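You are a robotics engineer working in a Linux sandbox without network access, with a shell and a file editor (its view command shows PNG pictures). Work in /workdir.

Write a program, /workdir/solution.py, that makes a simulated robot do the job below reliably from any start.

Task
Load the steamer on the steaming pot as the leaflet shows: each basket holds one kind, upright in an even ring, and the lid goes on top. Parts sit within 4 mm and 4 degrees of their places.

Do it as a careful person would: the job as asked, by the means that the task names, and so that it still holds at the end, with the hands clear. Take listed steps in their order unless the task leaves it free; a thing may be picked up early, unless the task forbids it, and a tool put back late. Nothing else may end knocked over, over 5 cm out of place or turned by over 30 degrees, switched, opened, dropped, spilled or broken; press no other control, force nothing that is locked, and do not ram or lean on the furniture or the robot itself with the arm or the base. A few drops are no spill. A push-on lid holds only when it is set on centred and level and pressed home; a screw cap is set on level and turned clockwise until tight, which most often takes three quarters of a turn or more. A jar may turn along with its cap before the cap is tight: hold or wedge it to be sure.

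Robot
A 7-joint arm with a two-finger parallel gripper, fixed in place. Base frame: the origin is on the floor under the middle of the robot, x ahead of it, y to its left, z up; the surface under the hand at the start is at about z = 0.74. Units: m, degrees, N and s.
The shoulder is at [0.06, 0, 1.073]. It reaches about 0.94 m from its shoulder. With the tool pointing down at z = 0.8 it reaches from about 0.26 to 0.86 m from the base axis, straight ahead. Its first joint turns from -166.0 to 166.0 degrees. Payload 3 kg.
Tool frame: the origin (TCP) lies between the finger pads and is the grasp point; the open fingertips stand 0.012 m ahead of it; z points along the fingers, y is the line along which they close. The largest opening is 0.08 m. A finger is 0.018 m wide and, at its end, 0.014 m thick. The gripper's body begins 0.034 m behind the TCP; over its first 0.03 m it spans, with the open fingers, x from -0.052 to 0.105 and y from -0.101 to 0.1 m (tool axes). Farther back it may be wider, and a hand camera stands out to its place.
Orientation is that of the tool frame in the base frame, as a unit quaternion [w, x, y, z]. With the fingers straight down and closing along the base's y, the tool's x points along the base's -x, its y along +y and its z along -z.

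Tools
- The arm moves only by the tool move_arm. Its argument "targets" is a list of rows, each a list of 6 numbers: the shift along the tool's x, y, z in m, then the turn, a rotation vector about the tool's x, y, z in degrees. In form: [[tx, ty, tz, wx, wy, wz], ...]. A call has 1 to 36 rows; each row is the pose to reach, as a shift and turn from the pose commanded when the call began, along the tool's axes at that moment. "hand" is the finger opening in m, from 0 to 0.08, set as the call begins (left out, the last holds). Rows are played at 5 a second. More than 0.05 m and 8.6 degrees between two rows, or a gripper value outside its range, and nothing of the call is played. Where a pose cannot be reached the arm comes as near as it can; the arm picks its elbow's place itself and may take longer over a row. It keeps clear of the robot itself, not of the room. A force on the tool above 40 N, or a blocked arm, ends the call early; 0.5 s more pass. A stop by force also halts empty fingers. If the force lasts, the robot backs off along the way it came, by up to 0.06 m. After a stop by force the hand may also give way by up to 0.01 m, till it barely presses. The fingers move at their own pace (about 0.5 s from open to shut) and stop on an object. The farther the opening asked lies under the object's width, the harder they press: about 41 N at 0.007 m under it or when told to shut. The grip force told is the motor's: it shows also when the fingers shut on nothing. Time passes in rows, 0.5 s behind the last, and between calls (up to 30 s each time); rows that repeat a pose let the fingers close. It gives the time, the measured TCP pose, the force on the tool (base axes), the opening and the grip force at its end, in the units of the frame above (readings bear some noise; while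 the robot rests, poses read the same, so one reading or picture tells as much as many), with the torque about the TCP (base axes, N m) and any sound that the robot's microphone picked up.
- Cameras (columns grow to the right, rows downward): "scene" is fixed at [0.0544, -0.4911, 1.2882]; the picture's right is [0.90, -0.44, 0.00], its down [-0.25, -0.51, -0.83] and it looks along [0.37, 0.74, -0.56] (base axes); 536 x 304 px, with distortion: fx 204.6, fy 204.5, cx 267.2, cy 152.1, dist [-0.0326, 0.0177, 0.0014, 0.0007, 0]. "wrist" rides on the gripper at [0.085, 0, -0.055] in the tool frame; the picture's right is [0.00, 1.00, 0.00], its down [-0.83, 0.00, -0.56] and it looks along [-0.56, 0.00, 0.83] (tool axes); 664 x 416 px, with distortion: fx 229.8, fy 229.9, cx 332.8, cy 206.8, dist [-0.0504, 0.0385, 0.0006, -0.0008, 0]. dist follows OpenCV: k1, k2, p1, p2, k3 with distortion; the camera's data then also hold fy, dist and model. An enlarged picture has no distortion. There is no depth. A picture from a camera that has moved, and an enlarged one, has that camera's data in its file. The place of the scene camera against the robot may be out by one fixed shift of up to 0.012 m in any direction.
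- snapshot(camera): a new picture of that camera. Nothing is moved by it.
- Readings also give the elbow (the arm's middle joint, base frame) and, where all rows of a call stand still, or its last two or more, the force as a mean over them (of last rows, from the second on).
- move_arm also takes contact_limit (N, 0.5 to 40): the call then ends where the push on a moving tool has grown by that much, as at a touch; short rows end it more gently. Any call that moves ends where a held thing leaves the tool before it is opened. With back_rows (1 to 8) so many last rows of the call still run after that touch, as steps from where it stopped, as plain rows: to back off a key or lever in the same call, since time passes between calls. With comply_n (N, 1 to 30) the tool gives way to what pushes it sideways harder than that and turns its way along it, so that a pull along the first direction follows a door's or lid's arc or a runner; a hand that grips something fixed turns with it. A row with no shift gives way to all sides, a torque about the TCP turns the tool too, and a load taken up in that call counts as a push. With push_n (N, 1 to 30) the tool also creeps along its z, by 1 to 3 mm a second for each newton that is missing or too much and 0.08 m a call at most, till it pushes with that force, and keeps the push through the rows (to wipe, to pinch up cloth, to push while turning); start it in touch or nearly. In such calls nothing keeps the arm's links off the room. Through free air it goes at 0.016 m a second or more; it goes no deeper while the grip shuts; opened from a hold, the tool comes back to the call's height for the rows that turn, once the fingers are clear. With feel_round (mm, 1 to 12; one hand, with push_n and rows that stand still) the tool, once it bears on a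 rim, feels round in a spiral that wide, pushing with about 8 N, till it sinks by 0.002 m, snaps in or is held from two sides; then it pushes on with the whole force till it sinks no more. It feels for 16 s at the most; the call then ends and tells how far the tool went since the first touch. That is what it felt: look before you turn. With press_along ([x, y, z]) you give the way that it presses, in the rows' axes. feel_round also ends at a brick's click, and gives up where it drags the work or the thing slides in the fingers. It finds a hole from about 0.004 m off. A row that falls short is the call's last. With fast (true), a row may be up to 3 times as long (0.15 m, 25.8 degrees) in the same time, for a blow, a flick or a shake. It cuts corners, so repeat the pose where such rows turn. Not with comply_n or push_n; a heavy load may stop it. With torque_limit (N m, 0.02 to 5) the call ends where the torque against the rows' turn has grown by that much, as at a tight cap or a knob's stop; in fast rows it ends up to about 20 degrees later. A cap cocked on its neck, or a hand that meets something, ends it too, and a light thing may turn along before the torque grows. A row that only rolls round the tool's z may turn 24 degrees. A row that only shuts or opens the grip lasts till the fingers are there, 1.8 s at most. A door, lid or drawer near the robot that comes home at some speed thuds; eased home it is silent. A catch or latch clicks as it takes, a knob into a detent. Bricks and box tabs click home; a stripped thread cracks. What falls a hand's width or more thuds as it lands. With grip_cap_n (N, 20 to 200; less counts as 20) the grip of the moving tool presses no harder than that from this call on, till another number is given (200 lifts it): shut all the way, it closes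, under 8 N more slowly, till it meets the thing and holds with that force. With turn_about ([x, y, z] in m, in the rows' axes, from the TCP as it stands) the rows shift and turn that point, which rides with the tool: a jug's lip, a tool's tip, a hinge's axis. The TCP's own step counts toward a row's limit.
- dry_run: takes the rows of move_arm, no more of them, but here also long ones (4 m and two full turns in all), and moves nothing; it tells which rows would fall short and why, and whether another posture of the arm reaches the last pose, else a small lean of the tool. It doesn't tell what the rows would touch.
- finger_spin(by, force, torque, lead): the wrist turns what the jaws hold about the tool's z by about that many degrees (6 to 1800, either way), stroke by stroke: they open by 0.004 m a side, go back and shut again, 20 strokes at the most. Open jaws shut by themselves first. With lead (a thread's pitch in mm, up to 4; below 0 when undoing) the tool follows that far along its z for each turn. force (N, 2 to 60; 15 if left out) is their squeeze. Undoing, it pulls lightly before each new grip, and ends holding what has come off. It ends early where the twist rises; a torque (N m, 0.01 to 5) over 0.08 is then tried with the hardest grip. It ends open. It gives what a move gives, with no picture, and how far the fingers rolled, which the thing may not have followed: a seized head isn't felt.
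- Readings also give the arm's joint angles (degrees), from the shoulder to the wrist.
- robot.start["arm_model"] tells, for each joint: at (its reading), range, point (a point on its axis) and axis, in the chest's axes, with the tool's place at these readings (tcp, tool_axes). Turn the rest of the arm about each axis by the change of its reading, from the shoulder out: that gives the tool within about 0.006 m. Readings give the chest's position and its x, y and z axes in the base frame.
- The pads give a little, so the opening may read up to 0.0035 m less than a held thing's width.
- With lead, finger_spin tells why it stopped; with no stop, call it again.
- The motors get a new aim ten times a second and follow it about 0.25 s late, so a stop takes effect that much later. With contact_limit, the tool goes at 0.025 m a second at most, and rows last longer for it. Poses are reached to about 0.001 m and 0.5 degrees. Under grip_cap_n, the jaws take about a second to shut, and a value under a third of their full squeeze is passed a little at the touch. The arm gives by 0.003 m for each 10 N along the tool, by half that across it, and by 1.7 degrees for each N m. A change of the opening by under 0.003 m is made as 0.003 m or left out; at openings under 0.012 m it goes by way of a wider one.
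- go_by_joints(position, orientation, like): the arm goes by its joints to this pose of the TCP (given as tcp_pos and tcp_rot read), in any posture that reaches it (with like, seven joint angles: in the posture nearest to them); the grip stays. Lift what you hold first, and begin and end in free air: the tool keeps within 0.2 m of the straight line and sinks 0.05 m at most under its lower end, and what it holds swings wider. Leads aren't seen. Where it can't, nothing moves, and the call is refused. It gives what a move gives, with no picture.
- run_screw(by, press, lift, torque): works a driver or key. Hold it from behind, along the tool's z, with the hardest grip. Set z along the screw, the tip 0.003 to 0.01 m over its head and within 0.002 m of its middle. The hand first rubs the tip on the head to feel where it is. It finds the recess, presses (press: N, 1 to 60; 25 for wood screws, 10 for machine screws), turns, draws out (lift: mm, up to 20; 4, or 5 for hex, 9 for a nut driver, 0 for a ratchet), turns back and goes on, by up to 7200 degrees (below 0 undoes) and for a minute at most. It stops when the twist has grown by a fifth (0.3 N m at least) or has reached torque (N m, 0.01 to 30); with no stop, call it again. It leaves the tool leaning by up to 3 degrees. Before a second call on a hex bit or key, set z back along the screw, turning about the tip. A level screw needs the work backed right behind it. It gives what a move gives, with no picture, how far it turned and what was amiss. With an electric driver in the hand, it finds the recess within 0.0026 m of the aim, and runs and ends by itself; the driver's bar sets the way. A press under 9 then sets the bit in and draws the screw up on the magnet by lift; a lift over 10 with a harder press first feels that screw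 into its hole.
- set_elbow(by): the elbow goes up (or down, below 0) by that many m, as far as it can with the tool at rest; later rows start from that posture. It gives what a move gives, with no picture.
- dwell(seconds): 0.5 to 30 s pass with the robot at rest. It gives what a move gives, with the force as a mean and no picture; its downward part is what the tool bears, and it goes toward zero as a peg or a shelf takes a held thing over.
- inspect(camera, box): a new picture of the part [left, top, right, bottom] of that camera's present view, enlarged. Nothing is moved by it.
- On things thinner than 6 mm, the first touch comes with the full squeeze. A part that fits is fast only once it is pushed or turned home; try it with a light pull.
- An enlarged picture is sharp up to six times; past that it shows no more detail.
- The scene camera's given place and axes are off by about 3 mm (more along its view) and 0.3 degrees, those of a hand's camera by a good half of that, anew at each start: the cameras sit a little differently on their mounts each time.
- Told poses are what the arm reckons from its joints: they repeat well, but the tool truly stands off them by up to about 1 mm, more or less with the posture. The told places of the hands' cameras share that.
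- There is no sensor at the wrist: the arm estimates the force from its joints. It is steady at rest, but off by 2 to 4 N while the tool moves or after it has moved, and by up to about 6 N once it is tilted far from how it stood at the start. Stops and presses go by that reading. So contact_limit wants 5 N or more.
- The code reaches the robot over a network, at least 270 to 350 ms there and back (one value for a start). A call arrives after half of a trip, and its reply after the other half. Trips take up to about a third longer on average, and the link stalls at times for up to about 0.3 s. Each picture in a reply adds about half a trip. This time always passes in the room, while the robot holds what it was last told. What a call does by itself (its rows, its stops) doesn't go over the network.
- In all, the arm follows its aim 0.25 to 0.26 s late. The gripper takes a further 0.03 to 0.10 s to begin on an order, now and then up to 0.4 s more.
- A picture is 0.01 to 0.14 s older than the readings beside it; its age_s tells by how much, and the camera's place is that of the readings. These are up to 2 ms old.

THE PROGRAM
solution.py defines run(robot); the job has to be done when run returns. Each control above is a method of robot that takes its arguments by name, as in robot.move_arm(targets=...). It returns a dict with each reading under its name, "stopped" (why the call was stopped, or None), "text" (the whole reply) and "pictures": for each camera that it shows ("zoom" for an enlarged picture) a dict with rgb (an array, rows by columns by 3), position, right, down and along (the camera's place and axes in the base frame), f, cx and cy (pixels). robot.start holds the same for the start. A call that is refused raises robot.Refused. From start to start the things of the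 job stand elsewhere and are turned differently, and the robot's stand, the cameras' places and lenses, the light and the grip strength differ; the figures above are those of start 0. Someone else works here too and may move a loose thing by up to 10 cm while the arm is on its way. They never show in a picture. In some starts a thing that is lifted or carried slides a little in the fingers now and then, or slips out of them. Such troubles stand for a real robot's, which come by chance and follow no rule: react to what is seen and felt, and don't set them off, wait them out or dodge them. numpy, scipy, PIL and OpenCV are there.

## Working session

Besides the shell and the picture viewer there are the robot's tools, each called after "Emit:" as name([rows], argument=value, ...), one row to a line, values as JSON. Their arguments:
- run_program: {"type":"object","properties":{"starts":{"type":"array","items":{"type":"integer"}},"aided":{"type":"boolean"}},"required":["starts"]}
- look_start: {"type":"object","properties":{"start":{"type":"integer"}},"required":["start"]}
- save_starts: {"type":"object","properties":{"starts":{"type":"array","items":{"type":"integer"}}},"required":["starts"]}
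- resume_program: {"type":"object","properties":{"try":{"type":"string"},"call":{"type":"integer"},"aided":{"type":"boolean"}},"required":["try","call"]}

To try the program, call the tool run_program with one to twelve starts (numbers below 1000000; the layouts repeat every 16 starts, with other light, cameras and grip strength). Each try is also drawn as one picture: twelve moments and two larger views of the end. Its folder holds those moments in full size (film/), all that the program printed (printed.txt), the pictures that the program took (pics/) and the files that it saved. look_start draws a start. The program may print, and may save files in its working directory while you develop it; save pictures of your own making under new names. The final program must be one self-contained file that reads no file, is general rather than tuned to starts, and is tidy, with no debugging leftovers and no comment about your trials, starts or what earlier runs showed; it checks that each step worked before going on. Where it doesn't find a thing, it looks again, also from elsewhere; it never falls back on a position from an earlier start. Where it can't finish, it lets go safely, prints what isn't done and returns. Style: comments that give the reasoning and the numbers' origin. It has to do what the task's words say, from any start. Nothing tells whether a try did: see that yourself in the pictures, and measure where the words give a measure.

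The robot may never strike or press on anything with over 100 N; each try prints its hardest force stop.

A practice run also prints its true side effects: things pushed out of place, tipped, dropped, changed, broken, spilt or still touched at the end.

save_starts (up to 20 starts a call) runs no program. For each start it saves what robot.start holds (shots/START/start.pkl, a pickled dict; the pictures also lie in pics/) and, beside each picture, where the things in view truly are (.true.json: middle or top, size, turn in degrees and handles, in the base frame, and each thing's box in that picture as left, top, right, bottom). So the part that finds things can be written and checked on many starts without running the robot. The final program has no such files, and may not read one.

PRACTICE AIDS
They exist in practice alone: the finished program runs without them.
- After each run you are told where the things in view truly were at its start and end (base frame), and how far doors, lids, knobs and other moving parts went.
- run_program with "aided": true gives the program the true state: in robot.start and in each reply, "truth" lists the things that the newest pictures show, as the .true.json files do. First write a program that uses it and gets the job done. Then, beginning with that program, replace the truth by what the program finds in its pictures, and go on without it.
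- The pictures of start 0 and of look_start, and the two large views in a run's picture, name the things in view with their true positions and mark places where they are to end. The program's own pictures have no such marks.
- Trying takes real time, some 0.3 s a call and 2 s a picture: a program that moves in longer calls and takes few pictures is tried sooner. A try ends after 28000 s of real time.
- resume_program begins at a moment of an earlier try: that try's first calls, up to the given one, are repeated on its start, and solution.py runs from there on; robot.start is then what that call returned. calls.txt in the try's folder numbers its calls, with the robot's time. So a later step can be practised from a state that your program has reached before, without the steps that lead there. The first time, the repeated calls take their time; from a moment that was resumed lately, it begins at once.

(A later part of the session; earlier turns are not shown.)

```bash
cd /workdir && wc -l src/*.py && cat work/mk.sh && cat src/p1_head.py src/p2_arm.py
```

```text
   353 src/p1_head.py
   208 src/p2_arm.py
   382 src/p3_see.py
   375 src/p4_scene.py
   811 src/p5_job.py
  2129 total
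cd /workdir; if [ "$1" = final ]; then cat src/p*.py > solution.py; else cat src/p*.py work/dev.py > solution.py; fi; python3 -m py_compile solution.py && wc -l solution.py; rm -rf __pycache__
"""Load the bamboo steamer on the steaming pot as its leaflet shows.

The leaflet's steps: a basket on the pot, 4 white buns, a basket, 4 green dumplings, a basket,
5 yellow dumplings, the lid.

All parts are solids of revolution, so one method measures them all: edges in the wrist camera's
pictures are planes that touch the part, and the part's pose is fitted to these planes.  Each part
is measured before it is gripped, again in the hand just above its place, and again once it is
let go; what does not sit right is taken up and set again.

Lengths are in m and angles in degrees.  A tool pose is [x, y, z, yaw, pitch, roll]: all angles
zero is fingers down with the camera on the -x side, and a positive pitch raises the camera.
"""
import contextlib
import copy
import itertools
from collections import Counter
from dataclasses import dataclass, replace
from functools import lru_cache, partial

import cv2
import numpy as np
from scipy.optimize import differential_evolution, linear_sum_assignment
from scipy.spatial.transform import Rotation
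from scipy.stats import qmc

MM = 0.001
UP = np.array([0.0, 0.0, 1.0])


class Setback(Exception):
    """A step did not work out; the job looks again and goes on from what it then sees."""


class Unavailable(Setback):
    """A part is not where it was, or the empty hand cannot get at it; another one may do."""


# ---------------------------------------------------------------------------------------------
# The parts
# ---------------------------------------------------------------------------------------------

@dataclass(frozen=True)
class Colour:
    """A material's (log red/green, log blue/green), which runs along a line as the light varies."""
    start: tuple
    end: tuple
    spread: float
    darkest: float = 0.0    # least log brightness; it tells neutral things from black ones

    def likeness(self, seen):
        """From 0 to 1, for samples of (log brightness, log red/green, log blue/green)."""
        line = np.subtract(self.end, self.start)
        off = seen[..., 1:] - self.start
        off = off - np.clip(off @ line / (line @ line), 0, 1)[..., None] * line
        like = 1 / (1 + ((off ** 2).sum(axis=-1) / self.spread ** 2) ** 2)
        return np.nan_to_num(like * np.clip((seen[..., 0] - self.darkest) / 0.3, 0, 1))


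# Colours as the wrist camera shows them once its cast is taken out against the blue table top.
TABLE_HUE = (-0.19, 0.18)
TABLE = Colour((-0.15, 0.14), (-0.28, 0.27), 0.06)
SLATE = Colour((-0.02, 0.04), (-0.07, 0.09), 0.05)
STEEL = Colour((-0.02, 0.05), (0.05, 0.0), 0.08, darkest=4.0)
DOUGH = Colour((-0.02, 0.02), (0.08, -0.12), 0.08, darkest=3.3)
BAMBOO = Colour((0.14, -0.26), (0.36, -0.60), 0.10)
FILLING = Colour((0.14, -0.52), (0.32, -0.33), 0.10)


@dataclass(frozen=True, eq=False)
class Kind:
    """Shape and colour of a part, which is a solid of revolution about its axis."""
    name: str
    colour: Colour
    radius: float
    height: float
    solid: np.ndarray       # rings (inner and outer radius, bottom, top) that the hand must avoid
    outline: tuple = ()     # a dumpling's convex pieces, as (radius, height) nodes
    rims: tuple = ()        # circles (radius, height, +1 for an outer edge or -1 for an inner one)
    waist: float = 0.0      # height at which a dumpling is best held
    tipping: float = 0.0    # tilt from which a dumpling still rights itself, by its outline
    lying: float = 0.0      # tilt at which it comes to rest otherwise


def mm(*rows):
    return np.array(rows, float) * MM


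# Sizes are measured on enlarged pictures of the parts.  A bun is held where it is widest; an open
# dumpling, whose wall is straight, so high up that the pads take its frill as well.
BUN = (mm((15.6, 0), (19.4, 3.2), (21, 8.3), (20.1, 15.4), (17.2, 20.5), (11.6, 25.7), (5.7, 28.6)),
       mm((5.6, 29), (4, 32)))
WHITE = Kind("white bun", DOUGH, 21 * MM, 32 * MM, mm((0, 21, 0, 21), (0, 13, 0, 32)),
             outline=BUN, waist=11 * MM, tipping=68, lying=135)
GREEN = Kind("green dumpling", Colour((-0.29, -0.55), (-0.24, -0.90), 0.15), 19 * MM, 29 * MM,
             WHITE.solid * 19 / 21, outline=tuple(piece * 19 / 21 for piece in BUN),
             waist=10.5 * MM, tipping=68, lying=135)
YELLOW = Kind("yellow dumpling", Colour((0.15, -0.70), (0.26, -1.35), 0.10), 15.5 * MM, 31 * MM,
              mm((0, 15.5, 0, 31)),
              outline=(mm((12.3, 0), (15.1, 4), (15.6, 12.5), (15.1, 17.7), (13.8, 23)),
                       mm((14, 22.8), (15.6, 27.9), (0, 31))),
              waist=18 * MM, tipping=32, lying=90)
POT = Kind("pot", STEEL, 82 * MM, 60 * MM, mm((0, 76, 0, 60), (0, 82, 54, 60)),
           rims=((81.6 * MM, 59.5 * MM, 1),))
BASKET = Kind("basket", BAMBOO, 79 * MM, 56 * MM, mm((73, 79, 0, 56), (0, 79, 0, 12)),
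              rims=((72.8 * MM, 56 * MM, -1), (79 * MM, 56 * MM, 1)))
LID = Kind("lid", BAMBOO, 81 * MM, 58 * MM, mm((0, 81, 0, 26), (0, 55, 0, 34), (0, 14, 0, 58)),
           rims=((80 * MM, 22 * MM, 1),))
DUMPLINGS = (WHITE, GREEN, YELLOW)

FOOT_DEPTH = 8 * MM         # the foot ring of a basket or the lid sinks this far into its seat
BASKET_FLOOR = 12 * MM      # top of the slats over the basket's foot
BASKET_INNER = 73 * MM
SLAT_PITCH = 14 * MM
HANDLE_HEIGHT = 42 * MM
HANDLE_HALF_LENGTH = 22 * MM
SLATE_THICKNESS = 10 * MM
TABLE_HEIGHT = 0.74         # as told; the pot's rim gives the exact figure
SQUARE = 0.25               # sine of the 15 degrees within which pads meet a dumpling square
LEVEL = 2.0                 # with its foot ring on the rim of its seat, a part leans by 3 or more
UPRIGHT = 12.0              # a dumpling on level ground either stands or leans far more than this

# From the leaflet's drawings, scaled by the basket's width: the slats run along the pot's handle
# bars, and piece i of n stands 41 mm from the middle, (i + 1/2) / n of a turn from the slats.
LAYERS = ((WHITE, 4), (GREEN, 4), (YELLOW, 5))
RING_RADIUS = 41 * MM


@dataclass(eq=False)
class Thing:
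    """A part and where it is: the middle of its underside, its axis and its slats' direction."""
    kind: Kind
    foot: np.ndarray
    axis: np.ndarray
    turn: float = 0.0
    score: float = 1.0      # how plainly it showed in the survey

    def at(self, height):
        return self.foot + height * self.axis

    @property
    def middle(self):
        return self.at(0.45 * self.kind.height)

    @property
    def grip_point(self):
        """A dumpling's waist; one that lies on its side is gripped nearer its middle."""
        return self.at(self.kind.waist if self.tilt < 60 else self.kind.height / 2.4)

    @property
    def tilt(self):
        return angle_between(self.axis, UP)

    def extent(self, direction):
        """How far a dumpling reaches from its foot along a unit direction."""
        return support(np.vstack(self.kind.outline), direction @ self.axis)

    def width(self, direction):
        """A dumpling's width between pads that close along that direction.  If they meet it
        nearly square to its axis, they turn it square."""
        if abs(direction @ self.axis) < SQUARE:
            return 2 * self.kind.radius
        return self.extent(direction) + self.extent(-direction)

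    @property
    def lowest(self):
        return self.foot[2] - self.extent(-UP)

    def circle(self, radius, height, count):
        """Points of a circle about the axis, and the outward direction at each."""
        first, second = across(self.axis)
        outward = heading(np.arange(count) * 360 / count)[:, :2] @ [first, second]
        return self.at(height) + radius * outward, outward

    def nudged(self, change):
        """The same part, shifted by three numbers and tipped about its middle by two more."""
        first, second = across(self.axis)
        axis = unit(self.axis + change[3] * first + change[4] * second)
        foot = self.middle + change[:3] - 0.45 * self.kind.height * axis
        return replace(self, axis=axis, foot=foot)

    def distance(self, points):
        """How far points lie from the part; below zero inside it."""
        height = (points - self.foot) @ self.axis
        radius = np.linalg.norm(points - self.foot - height[..., None] * self.axis, axis=-1)
        return np.min([beyond(np.maximum(radius - outer, inner - radius if inner else -1),
                              np.maximum(height - top, bottom - height))
                       for inner, outer, bottom, top in self.kind.solid], axis=0)

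    def hull(self, margin=0.0):
        """Points round the part's outside."""
        return np.vstack([self.circle(outer + margin, height, 24)[0]
                          for _, outer, bottom, top in self.kind.solid
                          for height in (bottom, top + margin)])

    def convex_pieces(self):
        """Hulls that fill the part; a basket counts as 36 lengths of wall."""
        if self.kind is not BASKET:
            return [self.hull()]
        corners = np.array([self.circle(radius, height, 36)[0] for height in (0, BASKET.height)
                            for radius in (BASKET_INNER, BASKET.radius)])
        return [corners[:, [i - 1, i]].reshape(-1, 3) for i in range(36)]

    def moved(self, shift=0.0, rotation=np.eye(3)):
        """The same part after the rigid motion p -> rotation p + shift."""
        return replace(self, foot=rotation @ self.foot + shift, axis=rotation @ self.axis)


# ---------------------------------------------------------------------------------------------
# Geometry
# ---------------------------------------------------------------------------------------------

DOWN = np.diag([-1.0, 1.0, -1.0])
SHOULDER = np.array([0.06, 0.0, 1.073])


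def unit(v):
    return v / np.linalg.norm(v, axis=-1, keepdims=True)


def heading(degrees):
    """Level unit vector(s) at that angle from the base's x."""
    a = np.radians(degrees)
    return np.stack([np.cos(a), np.sin(a), np.zeros_like(a)], axis=-1)


def bearing(v):
    return np.degrees(np.arctan2(v[1], v[0]))


def azimuth(point):
    return bearing(point[:3] - SHOULDER)


def wrap(degrees, period=360.0):
    return (degrees + period / 2) % period - period / 2


def apart(a, b):
    """Level distance between two points."""
    return float(np.hypot(a[0] - b[0], a[1] - b[1]))


def angle_between(a, b):
    return float(np.degrees(np.arccos(np.clip(a @ b, -1.0, 1.0))))


def across(axis):
    """Two unit vectors at right angles to the axis and to each other."""
    first = unit(np.cross(axis, np.eye(3)[np.argmin(np.abs(axis))]))
    return first, np.cross(axis, first)


def beyond(*excesses):
    """Distance from a box, given how far a point lies past it along each of its axes."""
    return (np.sqrt(sum(np.maximum(excess, 0) ** 2 for excess in excesses))
            + np.minimum(np.max(excesses, axis=0), 0))


def support(outline, cosine):
    """Reach of a convex solid of revolution along directions with that cosine to its axis."""
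    cosine = np.asarray(cosine)[..., None]
    sine = np.sqrt(np.maximum(1.0 - cosine ** 2, 0.0))
    return (outline[:, 0] * sine + outline[:, 1] * cosine).max(axis=-1)


def axes_of(pose):
    """Tool axes (as columns) of one pose or of an array of poses."""
    return Rotation.from_euler("ZYX", np.asarray(pose)[..., 3:], degrees=True).as_matrix() @ DOWN


def make_pose(position, yaw, pitch=0.0, roll=0.0):
    return np.array([*position, yaw, pitch, roll], float)


def pose_from(position, axes, near_yaw):
    yaw, pitch, roll = Rotation.from_matrix(axes @ DOWN).as_euler("ZYX", degrees=True)
    return make_pose(position, near_yaw + wrap(yaw - near_yaw), pitch, roll)


def shifted(pose, shift):
    return pose + np.r_[shift, 0.0, 0.0, 0.0]


def backed(pose, distance):
    return shifted(pose, -distance * axes_of(pose)[:, 2])


def into_tool(thing, pose):
    axes = axes_of(pose)
    return replace(thing.moved(-axes.T @ pose[:3], axes.T), turn=thing.turn - pose[3])


def out_of_tool(thing, pose):
    return replace(thing.moved(pose[:3], axes_of(pose)), turn=thing.turn + pose[3])


def leeway(x, y, z, axes=np.eye(3)):
    """Three spans, given in mm, as vectors along these axes."""
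    return mm(x, y, z)[:, None] * axes.T


def spread_points(count, dimensions):
    """Evenly scattered points in the cube from -1 to 1, the first of them its middle."""
    points = 2 * qmc.Halton(dimensions, scramble=False).random(count) - 1
    points[0] = 0.0
    return points


def search(score, centre, spans, count=600, rounds=4):
    """The best of ever narrower scatters about a centre; score takes all trials at once."""
    centre, spans = np.array(centre, float), np.array(spans, float)
    scatter = spread_points(count, len(centre))
    for _ in range(rounds):
        trials = centre + spans * scatter
        centre = trials[np.argmax(score(trials))]
        spans = spans * min(0.5, 3 * count ** (-1 / len(centre)))
    return centre


def least_squares(residuals, start, scale, rounds=12):
    """Gauss-Newton with Cauchy weights, so that stray edges count for little.

    residuals(x) gives the measured misfits (softened beyond scale) and the prior ones (not
    softened, in units of their spread).  Gives the best x and its cost.
    """
    def both(x):
        measured, prior = residuals(x)
        return np.r_[measured / scale, prior], len(measured)

    def cost(r, n):
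        return np.log1p(r[:n] ** 2).sum() + (r[n:] ** 2).sum()

    x = np.array(start, float)
    r, n = both(x)
    for _ in range(rounds):
        weight = np.r_[1 / (1 + r[:n] ** 2), np.ones(len(r) - n)]
        slope = np.stack([(both(x + 1e-5 * e)[0] - r) / 1e-5 for e in np.eye(len(x))], axis=1)
        normal = slope.T @ (weight[:, None] * slope)
        step = -np.linalg.solve(normal + 1e-4 * np.diag(np.diag(normal)) + 1e-6 * np.eye(len(x)),
                                slope.T @ (weight * r))
        for share in (1.5, 1.0, 0.4, 0.1):
            trial = both(x + share * step)[0]
            if cost(trial, n) < cost(r, n):
                break
        gain = cost(r, n) - cost(trial, n)
        if gain > 0:
            x, r = x + share * step, trial
        if gain < 0.01:
            break
    return x, cost(r, n)


# ---------------------------------------------------------------------------------------------
# The arm
# ---------------------------------------------------------------------------------------------

# Joint 7 lets the tool's yaw run from 111 degrees under the arm's azimuth to 217 over it; the
# elbow's swing uses up to 20 of these.
YAW_RANGE = (-92.0, 198.0)
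# The wrist's middle lies 0.207 m behind the TCP and 0.088 m toward the elbow.  Its distance from
# the shoulder runs from 0.20 m (arm folded) to 0.719 m (arm stretched).
WRIST_BACK, WRIST_SIDE = 0.207, 0.088
WRIST_REACH = (0.215, 0.712)
# The forearm bulges to one side of the wrist.  Balls of 55 mm radius fill it: each lies so far
# along joint 6's axis, and so far toward the elbow.
FOREARM = mm((0, 0), (45, 0), (85, 0), (80, 55), (75, 110), (50, 165), (0, 220), (0, 280))
FOREARM_RADIUS = 55 * MM


def yaws_at(position, yaw, period=360.0):
    """The values of that yaw, give or take whole periods, that joint 7 allows at a position."""
    first = azimuth(position) + YAW_RANGE[0]
    return np.arange(first + (yaw - first) % period, azimuth(position) + YAW_RANGE[1], period)


def block(x, y, z, spacing):
    """Points over the faces of a box with these ranges, all in mm."""
    sides = [np.linspace(low, high, int(np.ceil((high - low) / spacing)) + 1)
             for low, high in (x, y, z)]
    points = np.stack(np.meshgrid(*sides), axis=-1).reshape(-1, 3)
    outermost = (points == points.min(axis=0)) | (points == points.max(axis=0))
    return points[outermost.any(axis=1)] * MM


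def hand_pieces(opening):
    """Points over the hand in tool axes, from the task's figures and from pictures of it."""
    tip = block((-9.5, 9.5), (0, 14), (-5, 12), 7)
    root = block((-10.5, 10.5), (0, 14), (-35, -5), 7)
    root[:, 1] += np.interp(root[:, 2], mm(-21, -5), mm(12, 0))     # it bends outward
    fingers = [(piece + [0, opening / 2, 0]) * [1, side, 1]
               for piece in (tip, root) for side in (-1, 1)]
    neck = np.vstack([Thing(POT, np.zeros(3), UP).circle(50 * MM, z, 12)[0]
                      for z in mm(-110, -140, -170, -200, -230, -260)])
    return [*fingers, block((-21, 21), (-103, 103), (-100, -35), 14),
            block((-53, -25), (-25, 25), (-90, -35), 14),
            block((25, 112), (-20, 20), (-85, -42), 14), neck]


@lru_cache(maxsize=64)
def hand_points(opening):
    return np.vstack(hand_pieces(opening))


def subdivide(poses, step, turn):
    """Poses along the straight legs between the given ones, without the first."""
    path = []
    for a, b in zip(poses, poses[1:]):
        change = np.abs(b - a)
        count = max(np.linalg.norm(change[:3]) / step, change[3:].sum() / turn)
        count = int(np.ceil(count - 1e-6))
        path += [a + (b - a) * (i + 1) / count for i in range(count)]
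    return path


class Arm:
    """Moves the tool along poses and knows which poses the joints allow."""

    def __init__(self, robot):
        self.robot = robot
        self.model = {key: np.array(value) for key, value in robot.start["arm_model"].items()}
        self.chest = np.array(robot.start["chest position"])
        self.note(robot.start, 0.0)

    def note(self, reading, near_yaw=None):
        """Keep a reading.  Moves are reckoned from the measured pose, so errors do not add up."""
        w, x, y, z = reading["tcp_rot"]
        self.pose = pose_from(reading["tcp_pos"], Rotation.from_quat([x, y, z, w]).as_matrix(),
                              self.pose[3] if near_yaw is None else near_yaw)
        self.reading, self.opening = reading, reading["finger_gap"]

    @property
    def squeeze(self):
        """The force on what is between the fingers.  Fingers shut on nothing press too, but a
        basket's wall keeps them 5 mm apart."""
        return self.reading["grip_force"] if self.opening > 2.5 * MM else 0.0

    def follow(self, poses, step=0.035, **options):
        """Go through the poses, by that step in each row.  Gives why a call stopped, or None."""
        path = subdivide([self.pose, *poses], step, 7.0) or [self.pose]
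        alarms = 0
        while path:
            # 22 rows of 7 degrees keep each row's rotation vector short of the wrap at 180.
            rows, start = np.array(path[:22]), self.pose
            axes = axes_of(start)
            turns = Rotation.from_matrix(axes.T @ axes_of(rows)).as_rotvec(degrees=True)
            targets = np.c_[(rows[:, :3] - start[:3]) @ axes, turns]
            self.note(self.robot.move_arm(targets=targets.tolist(), **options))
            # Poses are reached to 1 mm and 0.5 degrees, and a long way adds up to 1 per cent.
            errors = np.linalg.norm((rows - self.pose) / [MM, MM, MM, 0.5, 0.5, 0.5], axis=1)
            stopped = self.reading["stopped"]
            if stopped and "left the tool" in stopped and self.opening > 2.5 * MM and alarms < 5:
                # A soft thing that gives in the grip raises this alarm too; the caller checks.
                alarms += 1
                path = subdivide([self.pose, *path[errors.argmin():]], step, 7.0) or [self.pose]
            elif stopped or errors[-1] > 4 + 10 * np.linalg.norm(targets[-1, :3]) + len(rows) / 10:
                return stopped or "it fell short"
            else:
                path = path[len(rows):]
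        return None

    def swing(self, pose):
        """Go to a pose in free air by the joints, which also brings the elbow back up."""
        x, y, z, w = Rotation.from_matrix(axes_of(pose)).as_quat()
        self.note(self.robot.go_by_joints(position=pose[:3].tolist(), orientation=[w, x, y, z],
                                          like=self.joints_for(pose).tolist()), pose[3])
        if self.reading["stopped"]:
            raise Setback(f"the arm stopped: {self.reading['stopped']}")

    def hand(self, opening):
        self.note(self.robot.move_arm(targets=[[0.0] * 6], hand=float(min(opening, 0.08))))

    def settle(self):
        self.note(self.robot.dwell(seconds=0.5))

    def feel(self):
        """A light grip's force to about 0.15 N: a single reading is twice as far off.  The motor's
        brief peaks, which say nothing of the grip, count as none."""
        forces = []
        for _ in range(4):
            self.settle()
            forces.append(self.squeeze if self.squeeze < 4 else 0.0)
        return np.mean(forces)

    @property
    def turned_over(self):
        """Near the base the arm may turn its wrist over, where its joints soon reach their ends."""
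        return abs(self.reading["joint angles"][4]) > 100

    def raise_elbow(self):
        """Turns about the base leave the elbow swung out; bring it back up before work."""
        if abs(self.reading["joint angles"][2]) > 22:
            self.note(self.robot.set_elbow(by=0.1))

    def forward(self, joints):
        """TCP, tool axes, and each joint's point and axis, at these joint angles."""
        model = self.model
        turns = Rotation.from_rotvec(model["axis"] * (joints - model["at"])[:, None],
                                     degrees=True).as_matrix()
        rotation, shift = np.eye(3), self.chest
        points, axes = [], []
        for turn, point, axis in zip(turns, model["point"], model["axis"]):
            points.append(rotation @ point + shift)
            axes.append(rotation @ axis)
            rotation = rotation @ turn
            shift = points[-1] - rotation @ point
        return (rotation @ model["tcp"] + shift, rotation @ model["tool_axes"].T,
                np.array(points), np.array(axes))

    def joints_for(self, pose):
        """Joint angles with the elbow up that bring the tool to that pose, or as near as can be."""
        goal = axes_of(pose)
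        facing = azimuth(pose[:3] - WRIST_BACK * goal[:, 2])
        joints = np.array([facing, 15.0, 0.0, 120.0, 0.0, 45.0, facing - pose[3]])
        mobility = np.array([1.0, 1.0, 0.15, 1.0, 1.0, 1.0, 1.0])     # the elbow swings last
        for _ in range(25):
            tcp, axes, points, joint_axes = self.forward(joints)
            error = np.r_[pose[:3] - tcp, 0.3 * Rotation.from_matrix(goal @ axes.T).as_rotvec()]
            if np.abs(error).max() < 0.5 * MM:
                break
            slope = np.vstack([np.cross(joint_axes, tcp - points).T, 0.3 * joint_axes.T]) * mobility
            step = mobility * (slope.T @ np.linalg.solve(slope @ slope.T + 2e-4 * np.eye(6), error))
            joints = joints + np.degrees(step) * min(1.0, 0.5 / np.abs(step).max())
        return joints

    def posture(self, pose):
        """The middles of balls that fill the forearm at a pose, or None if it is out of reach."""
        if stretch(pose) > WRIST_REACH[1]:
            return None
        joints, limits = self.joints_for(pose), self.model["range"]
        tcp, tool, points, axes = self.forward(joints)
        free = np.minimum(joints - limits[:, 0], limits[:, 1] - joints)
        if not (np.linalg.norm(tcp - pose[:3]) < 1 * MM
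                and WRIST_REACH[0] < np.linalg.norm(points[5] - SHOULDER) < WRIST_REACH[1]
                and free[3] > 1.5 and np.delete(free, 3).min() > 8 and abs(joints[4]) < 110):
            return None
        balls = points[5] + FOREARM @ [axes[5], unit(points[3] - points[5])]
        # The arm picks its elbow's place itself, which turns the wrist about the tool a little.
        swings = Rotation.from_rotvec(np.outer([-20, 0, 20], tool[:, 2]), degrees=True).as_matrix()
        return tcp + ((balls - tcp) @ swings).reshape(-1, 3)


def stretch(pose):
    """How far the wrist's middle has to be from the shoulder."""
    finger, back = axes_of(pose)[:, 2], backed(pose, WRIST_BACK)[:3] - SHOULDER
    return np.linalg.norm(back - WRIST_SIDE * unit(back - (back @ finger) * finger))


def within_reach(pose):
    """The pose, shifted toward or away from the base just enough for an easy reach."""
    outward = heading(azimuth(pose))
    finger = axes_of(pose)[:, 2]
    sideways = unit(outward - (outward @ finger) * finger)
    wrist = pose[:3] - WRIST_BACK * finger - WRIST_SIDE * sideways
    rise, out = wrist[2] - SHOULDER[2], (wrist - SHOULDER) @ outward
    # However high the wrist is, it stays 0.22 m out, so that the hand clears the upper arm.
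    nearest = max(np.sqrt(max((WRIST_REACH[0] + 0.03) ** 2 - rise ** 2, 0.0)), 0.22)
    farthest = np.sqrt(max((WRIST_REACH[1] - 0.015) ** 2 - rise ** 2, 0.0))
    return shifted(pose, outward * (np.clip(out, nearest, farthest) - out))
```

```bash
cd /workdir && sed -n 1,420p src/p5_job.py
```

```text
# ---------------------------------------------------------------------------------------------
# Moving among the things, and looking at them
# ---------------------------------------------------------------------------------------------

# The hand comes and goes straight along its fingers for this far.  That also lifts what it holds
# over any part that someone may have put in the way.
APPROACH = 0.065
HOVER = 0.03                # a basket or the lid is measured this far over its seat
CREDIBLE = 0.4              # share of a part's edges that must suit a pose; a true one has 0.6 to 1
LIGHT_GRIP = 0.6            # the least force that carries a dumpling safely
STIFFNESS = 0.7 / MM        # how the grip force grows as the pads sink into one
SURVEY_HEIGHT = 1.12        # of the TCP: a hand's width over the leaflet and the finished steamer


def way_in(pose):
    """A working pose, and two more on the straight way to it."""
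    return [backed(pose, share * APPROACH) for share in (0, 0.4, 1)]


def overhead(angle, radius, yaw):
    """A pose over everything, at that azimuth and distance, with the hand at that yaw to the arm.
    At a pitch of 22 the fingers leave free all that lies straight under the camera."""
    position = SHOULDER * [1, 1, 0] + radius * heading(angle) + SURVEY_HEIGHT * UP
    return within_reach(make_pose(position, angle + yaw, 22))


def squarely(piece, pose):
    """Whether a hand at that pose takes an upright dumpling from above, well within the pads."""
    waist = into_tool(piece, pose).at(piece.kind.waist)
    return max(piece.tilt, abs(pose[4])) < UPRIGHT and abs(waist[0]) < 5 * MM and waist[2] < 11 * MM


class Camera:
    """Takes the wrist camera's pictures and knows its colour cast and its error on its mount."""

    def __init__(self, arm):
        self.arm = arm
        data, tool = arm.robot.start["pictures"]["wrist"], axes_of(arm.pose)
        self.place = (data["position"] - arm.pose[:3]) @ tool
        self.axes = np.array([data["right"], data["down"], data["along"]]) @ tool
        self.focal, self.centre = data["f"], np.array([data["cx"], data["cy"]])
        self.corner = np.array(np.shape(data["rgb"])[1::-1]) - 1
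        self.cast = np.zeros(3, np.float32)
        self.mount = np.zeros(6)

    def eye(self, pose):
        return pose[:3] + axes_of(pose) @ self.place

    def pose_to_see(self, point, distance, yaw, pitch, lower):
        """The pose that shows a point from that distance, so many degrees under the middle row."""
        tool = axes_of(make_pose(point, yaw, pitch))
        sight = heading(lower)[:2] @ self.axes[[2, 1]]
        return make_pose(point - tool @ (distance * sight + self.place), yaw, pitch)

    def picture(self, data):
        """A picture without the fingers and the gripper's front."""
        # The camera's place tells where the arm has settled since its last reading.
        tool = np.array([data["right"], data["down"], data["along"]]).T @ self.axes
        self.arm.pose = pose_from(data["position"] - tool @ self.place, tool, self.arm.pose[3])
        picture = Picture(data, self.arm.pose)
        picture.remount(self.mount)
        picture.colours -= self.cast
        # The fingers are taken 2 mm farther in, where they squeeze what they hold out of shape.
        front = [piece[piece[:, 2] > -45 * MM] @ axes_of(picture.pose).T
                 for piece in hand_pieces(self.arm.opening - 4 * MM)[:5]]
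        return picture.without([picture.pose[:3] + piece for piece in front], 7)

    def snapshot(self):
        return self.picture(self.arm.robot.snapshot(camera="wrist")["pictures"]["wrist"])

    def zoom(self, thing, margin=0.02):
        """An enlarged picture of a thing and that margin round it."""
        pose = self.arm.pose
        local = (thing.hull(margin) - self.eye(pose)) @ axes_of(pose) @ self.axes.T
        pixels = self.centre + self.focal * local[:, :2] / np.maximum(local[:, 2:], 0.01)
        first = np.clip(pixels.min(axis=0), 0, self.corner - 60)
        last = np.clip(pixels.max(axis=0), first + 60, self.corner)
        box = [int(value) for value in (*first, *last)]
        return self.picture(self.arm.robot.inspect(camera="wrist", box=box)["pictures"]["zoom"])

    def balance(self, pictures):
        """Take the colour cast out of these pictures and all later ones."""
        table = np.vstack([table_pixels(picture) for picture in pictures])
        if not len(table):
            raise Setback("the table is not in the pictures")
        change = np.r_[0.0, np.median(table[:, 1:], axis=0) - TABLE_HUE].astype(np.float32)
        self.cast += change
        for picture in pictures:
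            picture.colours -= change


class Worker:
    """The arm, its camera and what it knows of the table."""

    def __init__(self, robot):
        self.arm = Arm(robot)
        self.camera = Camera(self.arm)
        self.scene = Scene()
        self.held = None        # the part in the hand, in tool axes
        self.source = None      # the pose at which it was taken
        self.slips = Counter()  # how often each kind has slipped out of the fingers
        self.surveys = 0
        self.overview = []      # the last survey's pictures
        self.false_alarms = []  # places where a close look did not find what the survey showed

    # -- planning ------------------------------------------------------------------------------

    def room(self, poses, points, without=None):
        """The least room of points that ride with the tool.  The ground's height is known far
        better than the places of things, so a millimetre over it counts as four."""
        poses = np.atleast_2d(poses)
        points = poses[:, None, :3] + points @ axes_of(poses).transpose(0, 2, 1)
        return min(self.scene.room(points, without).min(),
                   4 * self.scene.above_ground(points).min())

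    def arm_fits(self, pose):
        """Whether the joints allow a pose with the forearm clear of everything."""
        balls = self.arm.posture(pose)
        return balls is not None and self.scene.room(balls).min() > FOREARM_RADIUS + 12 * MM

    def cheapest(self, options, trouble):
        """Of (cost, pose, ...) options, the best once the slow trouble(pose, ...) is added."""
        best, lowest = None, np.inf
        for cost, *option in sorted(options, key=lambda option: option[0]):
            if cost >= lowest:
                break
            cost += trouble(*option)
            if cost < lowest:
                best, lowest = option, cost
        return best

    def tightness(self, pose, points, without=None, least=3 * MM, plenty=15 * MM):
        """What speaks against working at a pose: 0 with plenty of room, 3 with the least."""
        way = way_in(pose)
        room = self.room(pose, points, without)
        if room >= least:
            room = self.room(way, points, without)
        if room < least or not (self.arm_fits(way[0]) and self.arm_fits(way[-1])):
            return np.inf
        return 3 * max(plenty - room, 0) / (plenty - least)

    def turning(self, yaw):
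        """A small cost, so that the wrist does not turn more than it has to."""
        return abs(yaw - self.arm.pose[3]) / 300

    def still_held(self):
        """A dumpling's light grip can read as none, so then the camera has the last word."""
        pressing = self.arm.squeeze > 0.4       # empty fingers read up to 0.3 N
        if pressing or self.held.kind not in DUMPLINGS:
            return pressing
        piece = out_of_tool(self.held, self.arm.pose)
        core = piece.circle(0.4 * piece.kind.radius, piece.kind.waist, 12)[0]
        return piece.kind.colour.likeness(self.camera.zoom(piece).sample(core)).mean() > 0.2

    def move(self, *poses, **options):
        """A move that has to arrive, and with the held part."""
        why = self.arm.follow(poses, **options)
        if self.held and not self.still_held():
            kind, self.held = self.held.kind, None
            self.slips[kind] += 1
            self.arm.hand(max(self.arm.opening + 8 * MM, 0.02))
            raise Setback(f"the {kind.name} slipped out of the fingers")
        if why:
            raise Setback(f"the arm stopped: {why}")

    def riding_points(self):
        """Points over the hand and what it holds."""
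        points = hand_points(self.arm.opening)
        return np.vstack([points, self.held.hull()]) if self.held else points

    def swing_up(self):
        """Go up by the joints, which gets out of any posture, on the way that has the most room."""
        arm, points = self.arm, self.riding_points()

        def room(goal):
            way = np.linspace(arm.reading["joint angles"], arm.joints_for(goal), 16)[1:]
            return self.room([pose_from(*arm.forward(joints)[:2], 0.0) for joints in way], points)

        goals = [overhead(azimuth(arm.pose) + angle, radius, yaw) for angle in (0, -25, 25)
                 for radius in (0.5, 0.35) for yaw in (0, 60, -60, 120, 180)]
        arm.swing(max(goals, key=room) if self.scene.clutter else goals[0])

    def travel(self, goal):
        """Go to a pose in free air: straight if that way is clear, else over the things."""
        if self.arm.turned_over:
            self.swing_up()
        start, points = self.arm.pose, self.riding_points()
        needed = min(0.02, 0.8 * self.room([start, goal], points))
        routes = [[start, goal]]
        for height in np.arange(max(start[2], goal[2]), SURVEY_HEIGHT + 0.08, 0.03):
            over = [make_pose([*pose[:2], height], pose[3]) for pose in (start, goal)]
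            way = over[:1] + subdivide(over, 0.05, 45)
            # Close to the base, the hand has to go outward before it can rise.
            routes += [[start, *map(within_reach, via), goal] for via in (way, [start, *way, goal])]
        for route in routes:
            path = subdivide(route, 0.015, 8.0) or [goal]
            if self.room(path, points) >= needed and all(map(self.arm_fits, path[1:])):
                self.move(*route[1:])
                self.arm.raise_elbow()
                return
        raise Setback("there is no clear way for the hand")

    # -- looking -------------------------------------------------------------------------------

    def sweep(self, azimuths, radius, yaw):
        """Pictures from above, beginning at the nearer end."""
        pictures = []
        for angle in sorted(azimuths, reverse=azimuth(self.arm.pose) > np.mean(azimuths)):
            self.arm.swing(overhead(angle, radius, yaw))
            pictures.append(self.camera.snapshot())
        return pictures

    def rise(self):
        """Take the hand up to where it clears everything."""
        pose = self.arm.pose
        way = subdivide([pose, make_pose([*pose[:2], SURVEY_HEIGHT], pose[3])], 0.05, 45)
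        if self.arm.turned_over or self.arm.follow(map(within_reach, way)):
            self.swing_up()

    def look_over_table(self):
        """Take pictures of the whole table, each time from other places."""
        offset = wrap(11.0 * self.surveys, 30.0)
        self.surveys += 1
        self.rise()
        self.arm.hand(0.015)        # nearly shut fingers hide the least
        pictures = self.sweep(np.arange(-90, 91, 30) + offset, 0.56, 0)
        self.camera.balance(pictures)
        # With the hand turned round, the camera stands over the far half of the table.
        angles = [azimuth(view.pose) for view in pictures if len(table_pixels(view)) > 40000]
        if angles:
            pictures += self.sweep(np.arange(min(angles), max(angles) + 15, 25), 0.6, 180)
        self.overview = pictures
        self.arm.hand(0.06)

    def seek(self, thing, spans, tip):
        """The pot, a basket or the lid where the last survey shows it, within that leeway and that
        tip of a guess; if it does not show, the guess.  Chance edges agree to 0.1 at most."""
        found, agreed = find_round(taken_nearest(self.overview, thing.foot, 3), thing, spans, tip)
        return found if agreed > 0.25 else replace(thing)

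    def likeliest(self, things):
        """Things by how plainly they showed; those that a close look did not bear out come last."""
        return sorted(things, key=lambda thing: -thing.score + 0.3 * sum(
            apart(thing.foot, place) < 0.015 for place in self.false_alarms))

    def survey(self):
        """Look over the whole table and note all that is on it."""
        scene, moved = self.scene, False
        self.look_over_table()
        if len(scene.stack) > 1:        # someone may have moved the steamer, by up to 10 cm
            top = scene.stack[-1]
            shift = self.seek(top, leeway(105, 105, 4), 1).foot - top.foot
            moved = apart(shift, np.zeros(2)) > 8 * MM
            scene.shift_steamer(shift * moved)
        built = [thing.hull(3 * MM) for thing in scene.stack if len(scene.stack) > 1]
        survey = Survey([picture.without(built) for picture in self.overview], scene.height)
        scene.table, scene.slate, bamboo = survey.table, survey.slate(), survey.bamboo()
        open_pot = survey.pot(bamboo) if len(scene.stack) < 2 else None
        if open_pot:
            scene.stack = [open_pot]
        elif not scene.stack:
            raise Setback("the pot is not in the pictures")
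        scene.leaflet = scene.leaflet or survey.leaflet(scene.stack[0])
        scene.loose = [thing for thing in bamboo if apart(thing.foot, scene.stack[0].foot) > 0.12]
        large = [scene.leaflet, *scene.stack, *scene.loose]
        for kind in DUMPLINGS:
            pieces = [piece for piece in survey.dumplings(kind, scene.slate)
                      if min(thing.distance(piece.middle) for thing in large) > 0.4 * kind.radius]
            # Paper and glints score up to 0.45: such a spot counts only if dumplings are lacking.
            scene.loose += [piece for rank, piece in enumerate(self.likeliest(pieces))
                            if piece.score > 0.45 or rank < scene.still_loose(kind)]
        scene.clutter = survey.clutter([scene.slate, scene.leaflet, *scene.stack, *scene.loose])
        if open_pot:
            self.measure_pot()
        elif moved:
            self.measure_steamer()

    def measure_steamer(self):
        """Take the place and the turn of the whole steamer from its top basket."""
        top = self.scene.stack[-1]
        found = replace(top)
        turn = slat_direction(self.measure(found), found)[0]
        self.scene.shift_steamer(found.foot - top.foot, wrap(turn - top.turn, 180))

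    def measure_pot(self):
        """See the pot from all round; that also shows how the camera sits on its mount."""
        scene, pot = self.scene, self.scene.stack[0]
        pictures = []
        for turn, distance, pitch in ((190, 0.2, 0), (180, 0.3, 25), (100, 0.2, 0), (10, 0.2, 0),
                                      (0, 0.3, 30), (-80, 0.2, 0)):
            self.travel(within_reach(self.camera.pose_to_see(
                pot.at(POT.height), distance, azimuth(pot.foot) + turn, pitch, -8)))
            pictures.append(self.camera.zoom(pot, 0.03))
        mount, found, agreed = calibrate(pictures, pot)
        if agreed < 0.6:
            raise Setback("the pot's rim does not show clearly")
        self.camera.mount = mount
        # The bars' bearing is taken toward the right of one who reads the leaflet.
        right = scene.leaflet.facing - 90
        found.turn = right + wrap(handle_direction(pictures, found) - right, 180)
        scene.stack, scene.height = [found], found.foot[2]

    def unavailable(self, thing, why):
        self.false_alarms.append(thing.foot)
        return Unavailable(f"the {thing.kind.name} {why}")

    def two_views(self, thing):
        """Enlarged pictures of a thing from two sides."""
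        small = thing.kind in DUMPLINGS
        # (distance, pitch, degrees under the picture's middle), the best first.  A dumpling's
        # outline tells most from the side; a basket has to be seen down to its floor.
        # The last ones, with the hand leaning away from the base, are for things at full reach.
        views = (((0.175, 0, 10), (0.175, 20, 10), (0.23, 0, 0), (0.23, 25, 5), (0.3, 20, 0),
                  (0.22, -15, 5), (0.2, 30, -20), (0.28, -20, 0)) if small else
                 ((0.25, 20, -6), (0.25, 5, 0), (0.32, 20, -6), (0.3, -10, 0), (0.28, 35, -20)))
        target = thing.middle if small else thing.at(thing.kind.rims[0][1])
        points = hand_points(self.arm.opening)

        def trouble(pose):
            if not self.arm_fits(pose) or self.room(pose, points) < 0.02:
                return np.inf
            return 6 * (1 - self.scene.share_seen(self.camera.eye(pose), thing)) if small else 0.0

        pictures = []
        for _ in range(2):
            options = []
            for rank, (distance, pitch, lower) in enumerate(views):
                for yaw in yaws_at(target, self.arm.pose[3], 15):
                    pose = self.camera.pose_to_see(target, distance, yaw, pitch, lower)
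                    # Lines of sight 55 (35) degrees apart fix the depth as well as the rest.
                    narrow = sum(max((55 if small else 35) - angle_between(
                        unit(self.camera.eye(pose) - target), unit(other.origin - target)), 0)
                        for other in pictures)
                    options.append((0.4 * rank + self.turning(yaw) + narrow / 12, pose))
            best = self.cheapest(options, trouble)
            if not best:
                raise self.unavailable(thing, "cannot be seen from close by")
            self.travel(best[0])
            pictures.append(self.camera.zoom(thing, 0.025))
        return pictures

    def fit_lying(self, pictures, piece):
        """Take a dumpling's pose from the pictures, if they bear it out; gives how well they do."""
        found, agreed = find_dumpling(self.scene.singled_out(pictures, piece), piece,
                                      self.scene.ground_under)
        if agreed > CREDIBLE:
            piece.foot, piece.axis = found.foot, found.axis
        return agreed

    def measure(self, thing):
        """Measure a thing from close by; gives the pictures."""
        pictures = self.two_views(thing)
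        if thing.kind in DUMPLINGS:
            agreed = self.fit_lying(pictures, thing)
        else:
            on_table = thing.foot[2] < self.scene.height + 0.01
            found, agreed = (find_round(pictures, thing, leeway(35, 35, 3), 1) if on_table
                             else find_round(pictures, thing, leeway(12, 12, 8), 7))
            if agreed > CREDIBLE:
                rim = thing.kind.rims[0][1]
                thing.axis = found.axis if found.tilt > LEVEL else UP
                thing.foot = found.at(rim) - rim * thing.axis
        if agreed <= CREDIBLE:
            raise self.unavailable(thing, "is not where it was")
        return pictures

    def confirm(self, thing):
        """A last look on the way in: someone may have moved the thing since it was measured."""
        if thing.kind not in DUMPLINGS:
            picture = self.camera.zoom(thing)
            if self.held:
                picture = picture.without([out_of_tool(self.held, picture.pose).hull(3 * MM)])
            found, agreed = find_round([picture], thing, leeway(4, 4, 2), 1)
        elif self.scene.share_seen(self.camera.eye(self.arm.pose), thing) > 0.6:
            found, agreed = fit_dumpling(self.scene.singled_out([self.camera.zoom(thing)], thing),
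                                         thing, near(thing, leeway(1, 1, 0.5), 2))
        else:
            return
        if agreed < CREDIBLE or apart(found.middle, thing.middle) > 4 * MM:
            raise Setback(f"the {thing.kind.name} is not where it was")

    def look_at_held(self):
        """See where the part now lies in the hand.  One picture tells little along its line of
        sight, so the part is taken to lie as it was gripped unless the picture says otherwise."""
        pictures = [self.camera.zoom(out_of_tool(self.held, self.arm.pose))]
        pose, axes = self.arm.pose, axes_of(self.arm.pose)
        guess = out_of_tool(self.held, pose)
        if guess.kind is BASKET:
            # Closing on the curved wall swivels a basket about the grip; its slats show how far.
            swivel = wrap(slat_direction(pictures, guess)[0] - guess.turn, 180)
            guess = out_of_tool(self.held, pose + [0, 0, 0, swivel, 0, 0])
        if guess.kind in DUMPLINGS:
            pictures = self.scene.singled_out(pictures, guess)
            found, agreed = fit_dumpling(pictures, guess,
                                         near(guess, leeway(0.1, 0.1, 0.3, axes), 1))
        else:
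            found, agreed = find_round(pictures, guess, leeway(1.5, 1, 4, axes), 2.5)
        if agreed < 0.7:
            slid = leeway(3, 1, 14, axes)
            if guess.kind in DUMPLINGS:
                other, better = fit_dumpling(pictures, centred(pictures, guess, slid),
                                             near(guess, slid / 4, 1))
            else:
                other, better = find_round(pictures, guess, slid, 10)
            if better > agreed + 0.15:
                found, agreed = other, better
        if agreed < CREDIBLE:
            raise Setback(f"the {guess.kind.name} does not show in the hand")
        if found.kind is BASKET:
            found.turn = slat_direction(pictures, found)[0]
        self.held = into_tool(found, pose)
        return found

    # -- gripping ------------------------------------------------------------------------------

    def close_on(self, thing):
        """Shut the jaws on a basket or the lid, but close them on a dumpling by feel."""
        arm, kind = self.arm, thing.kind
        opening = arm.opening
        if kind in DUMPLINGS:
```

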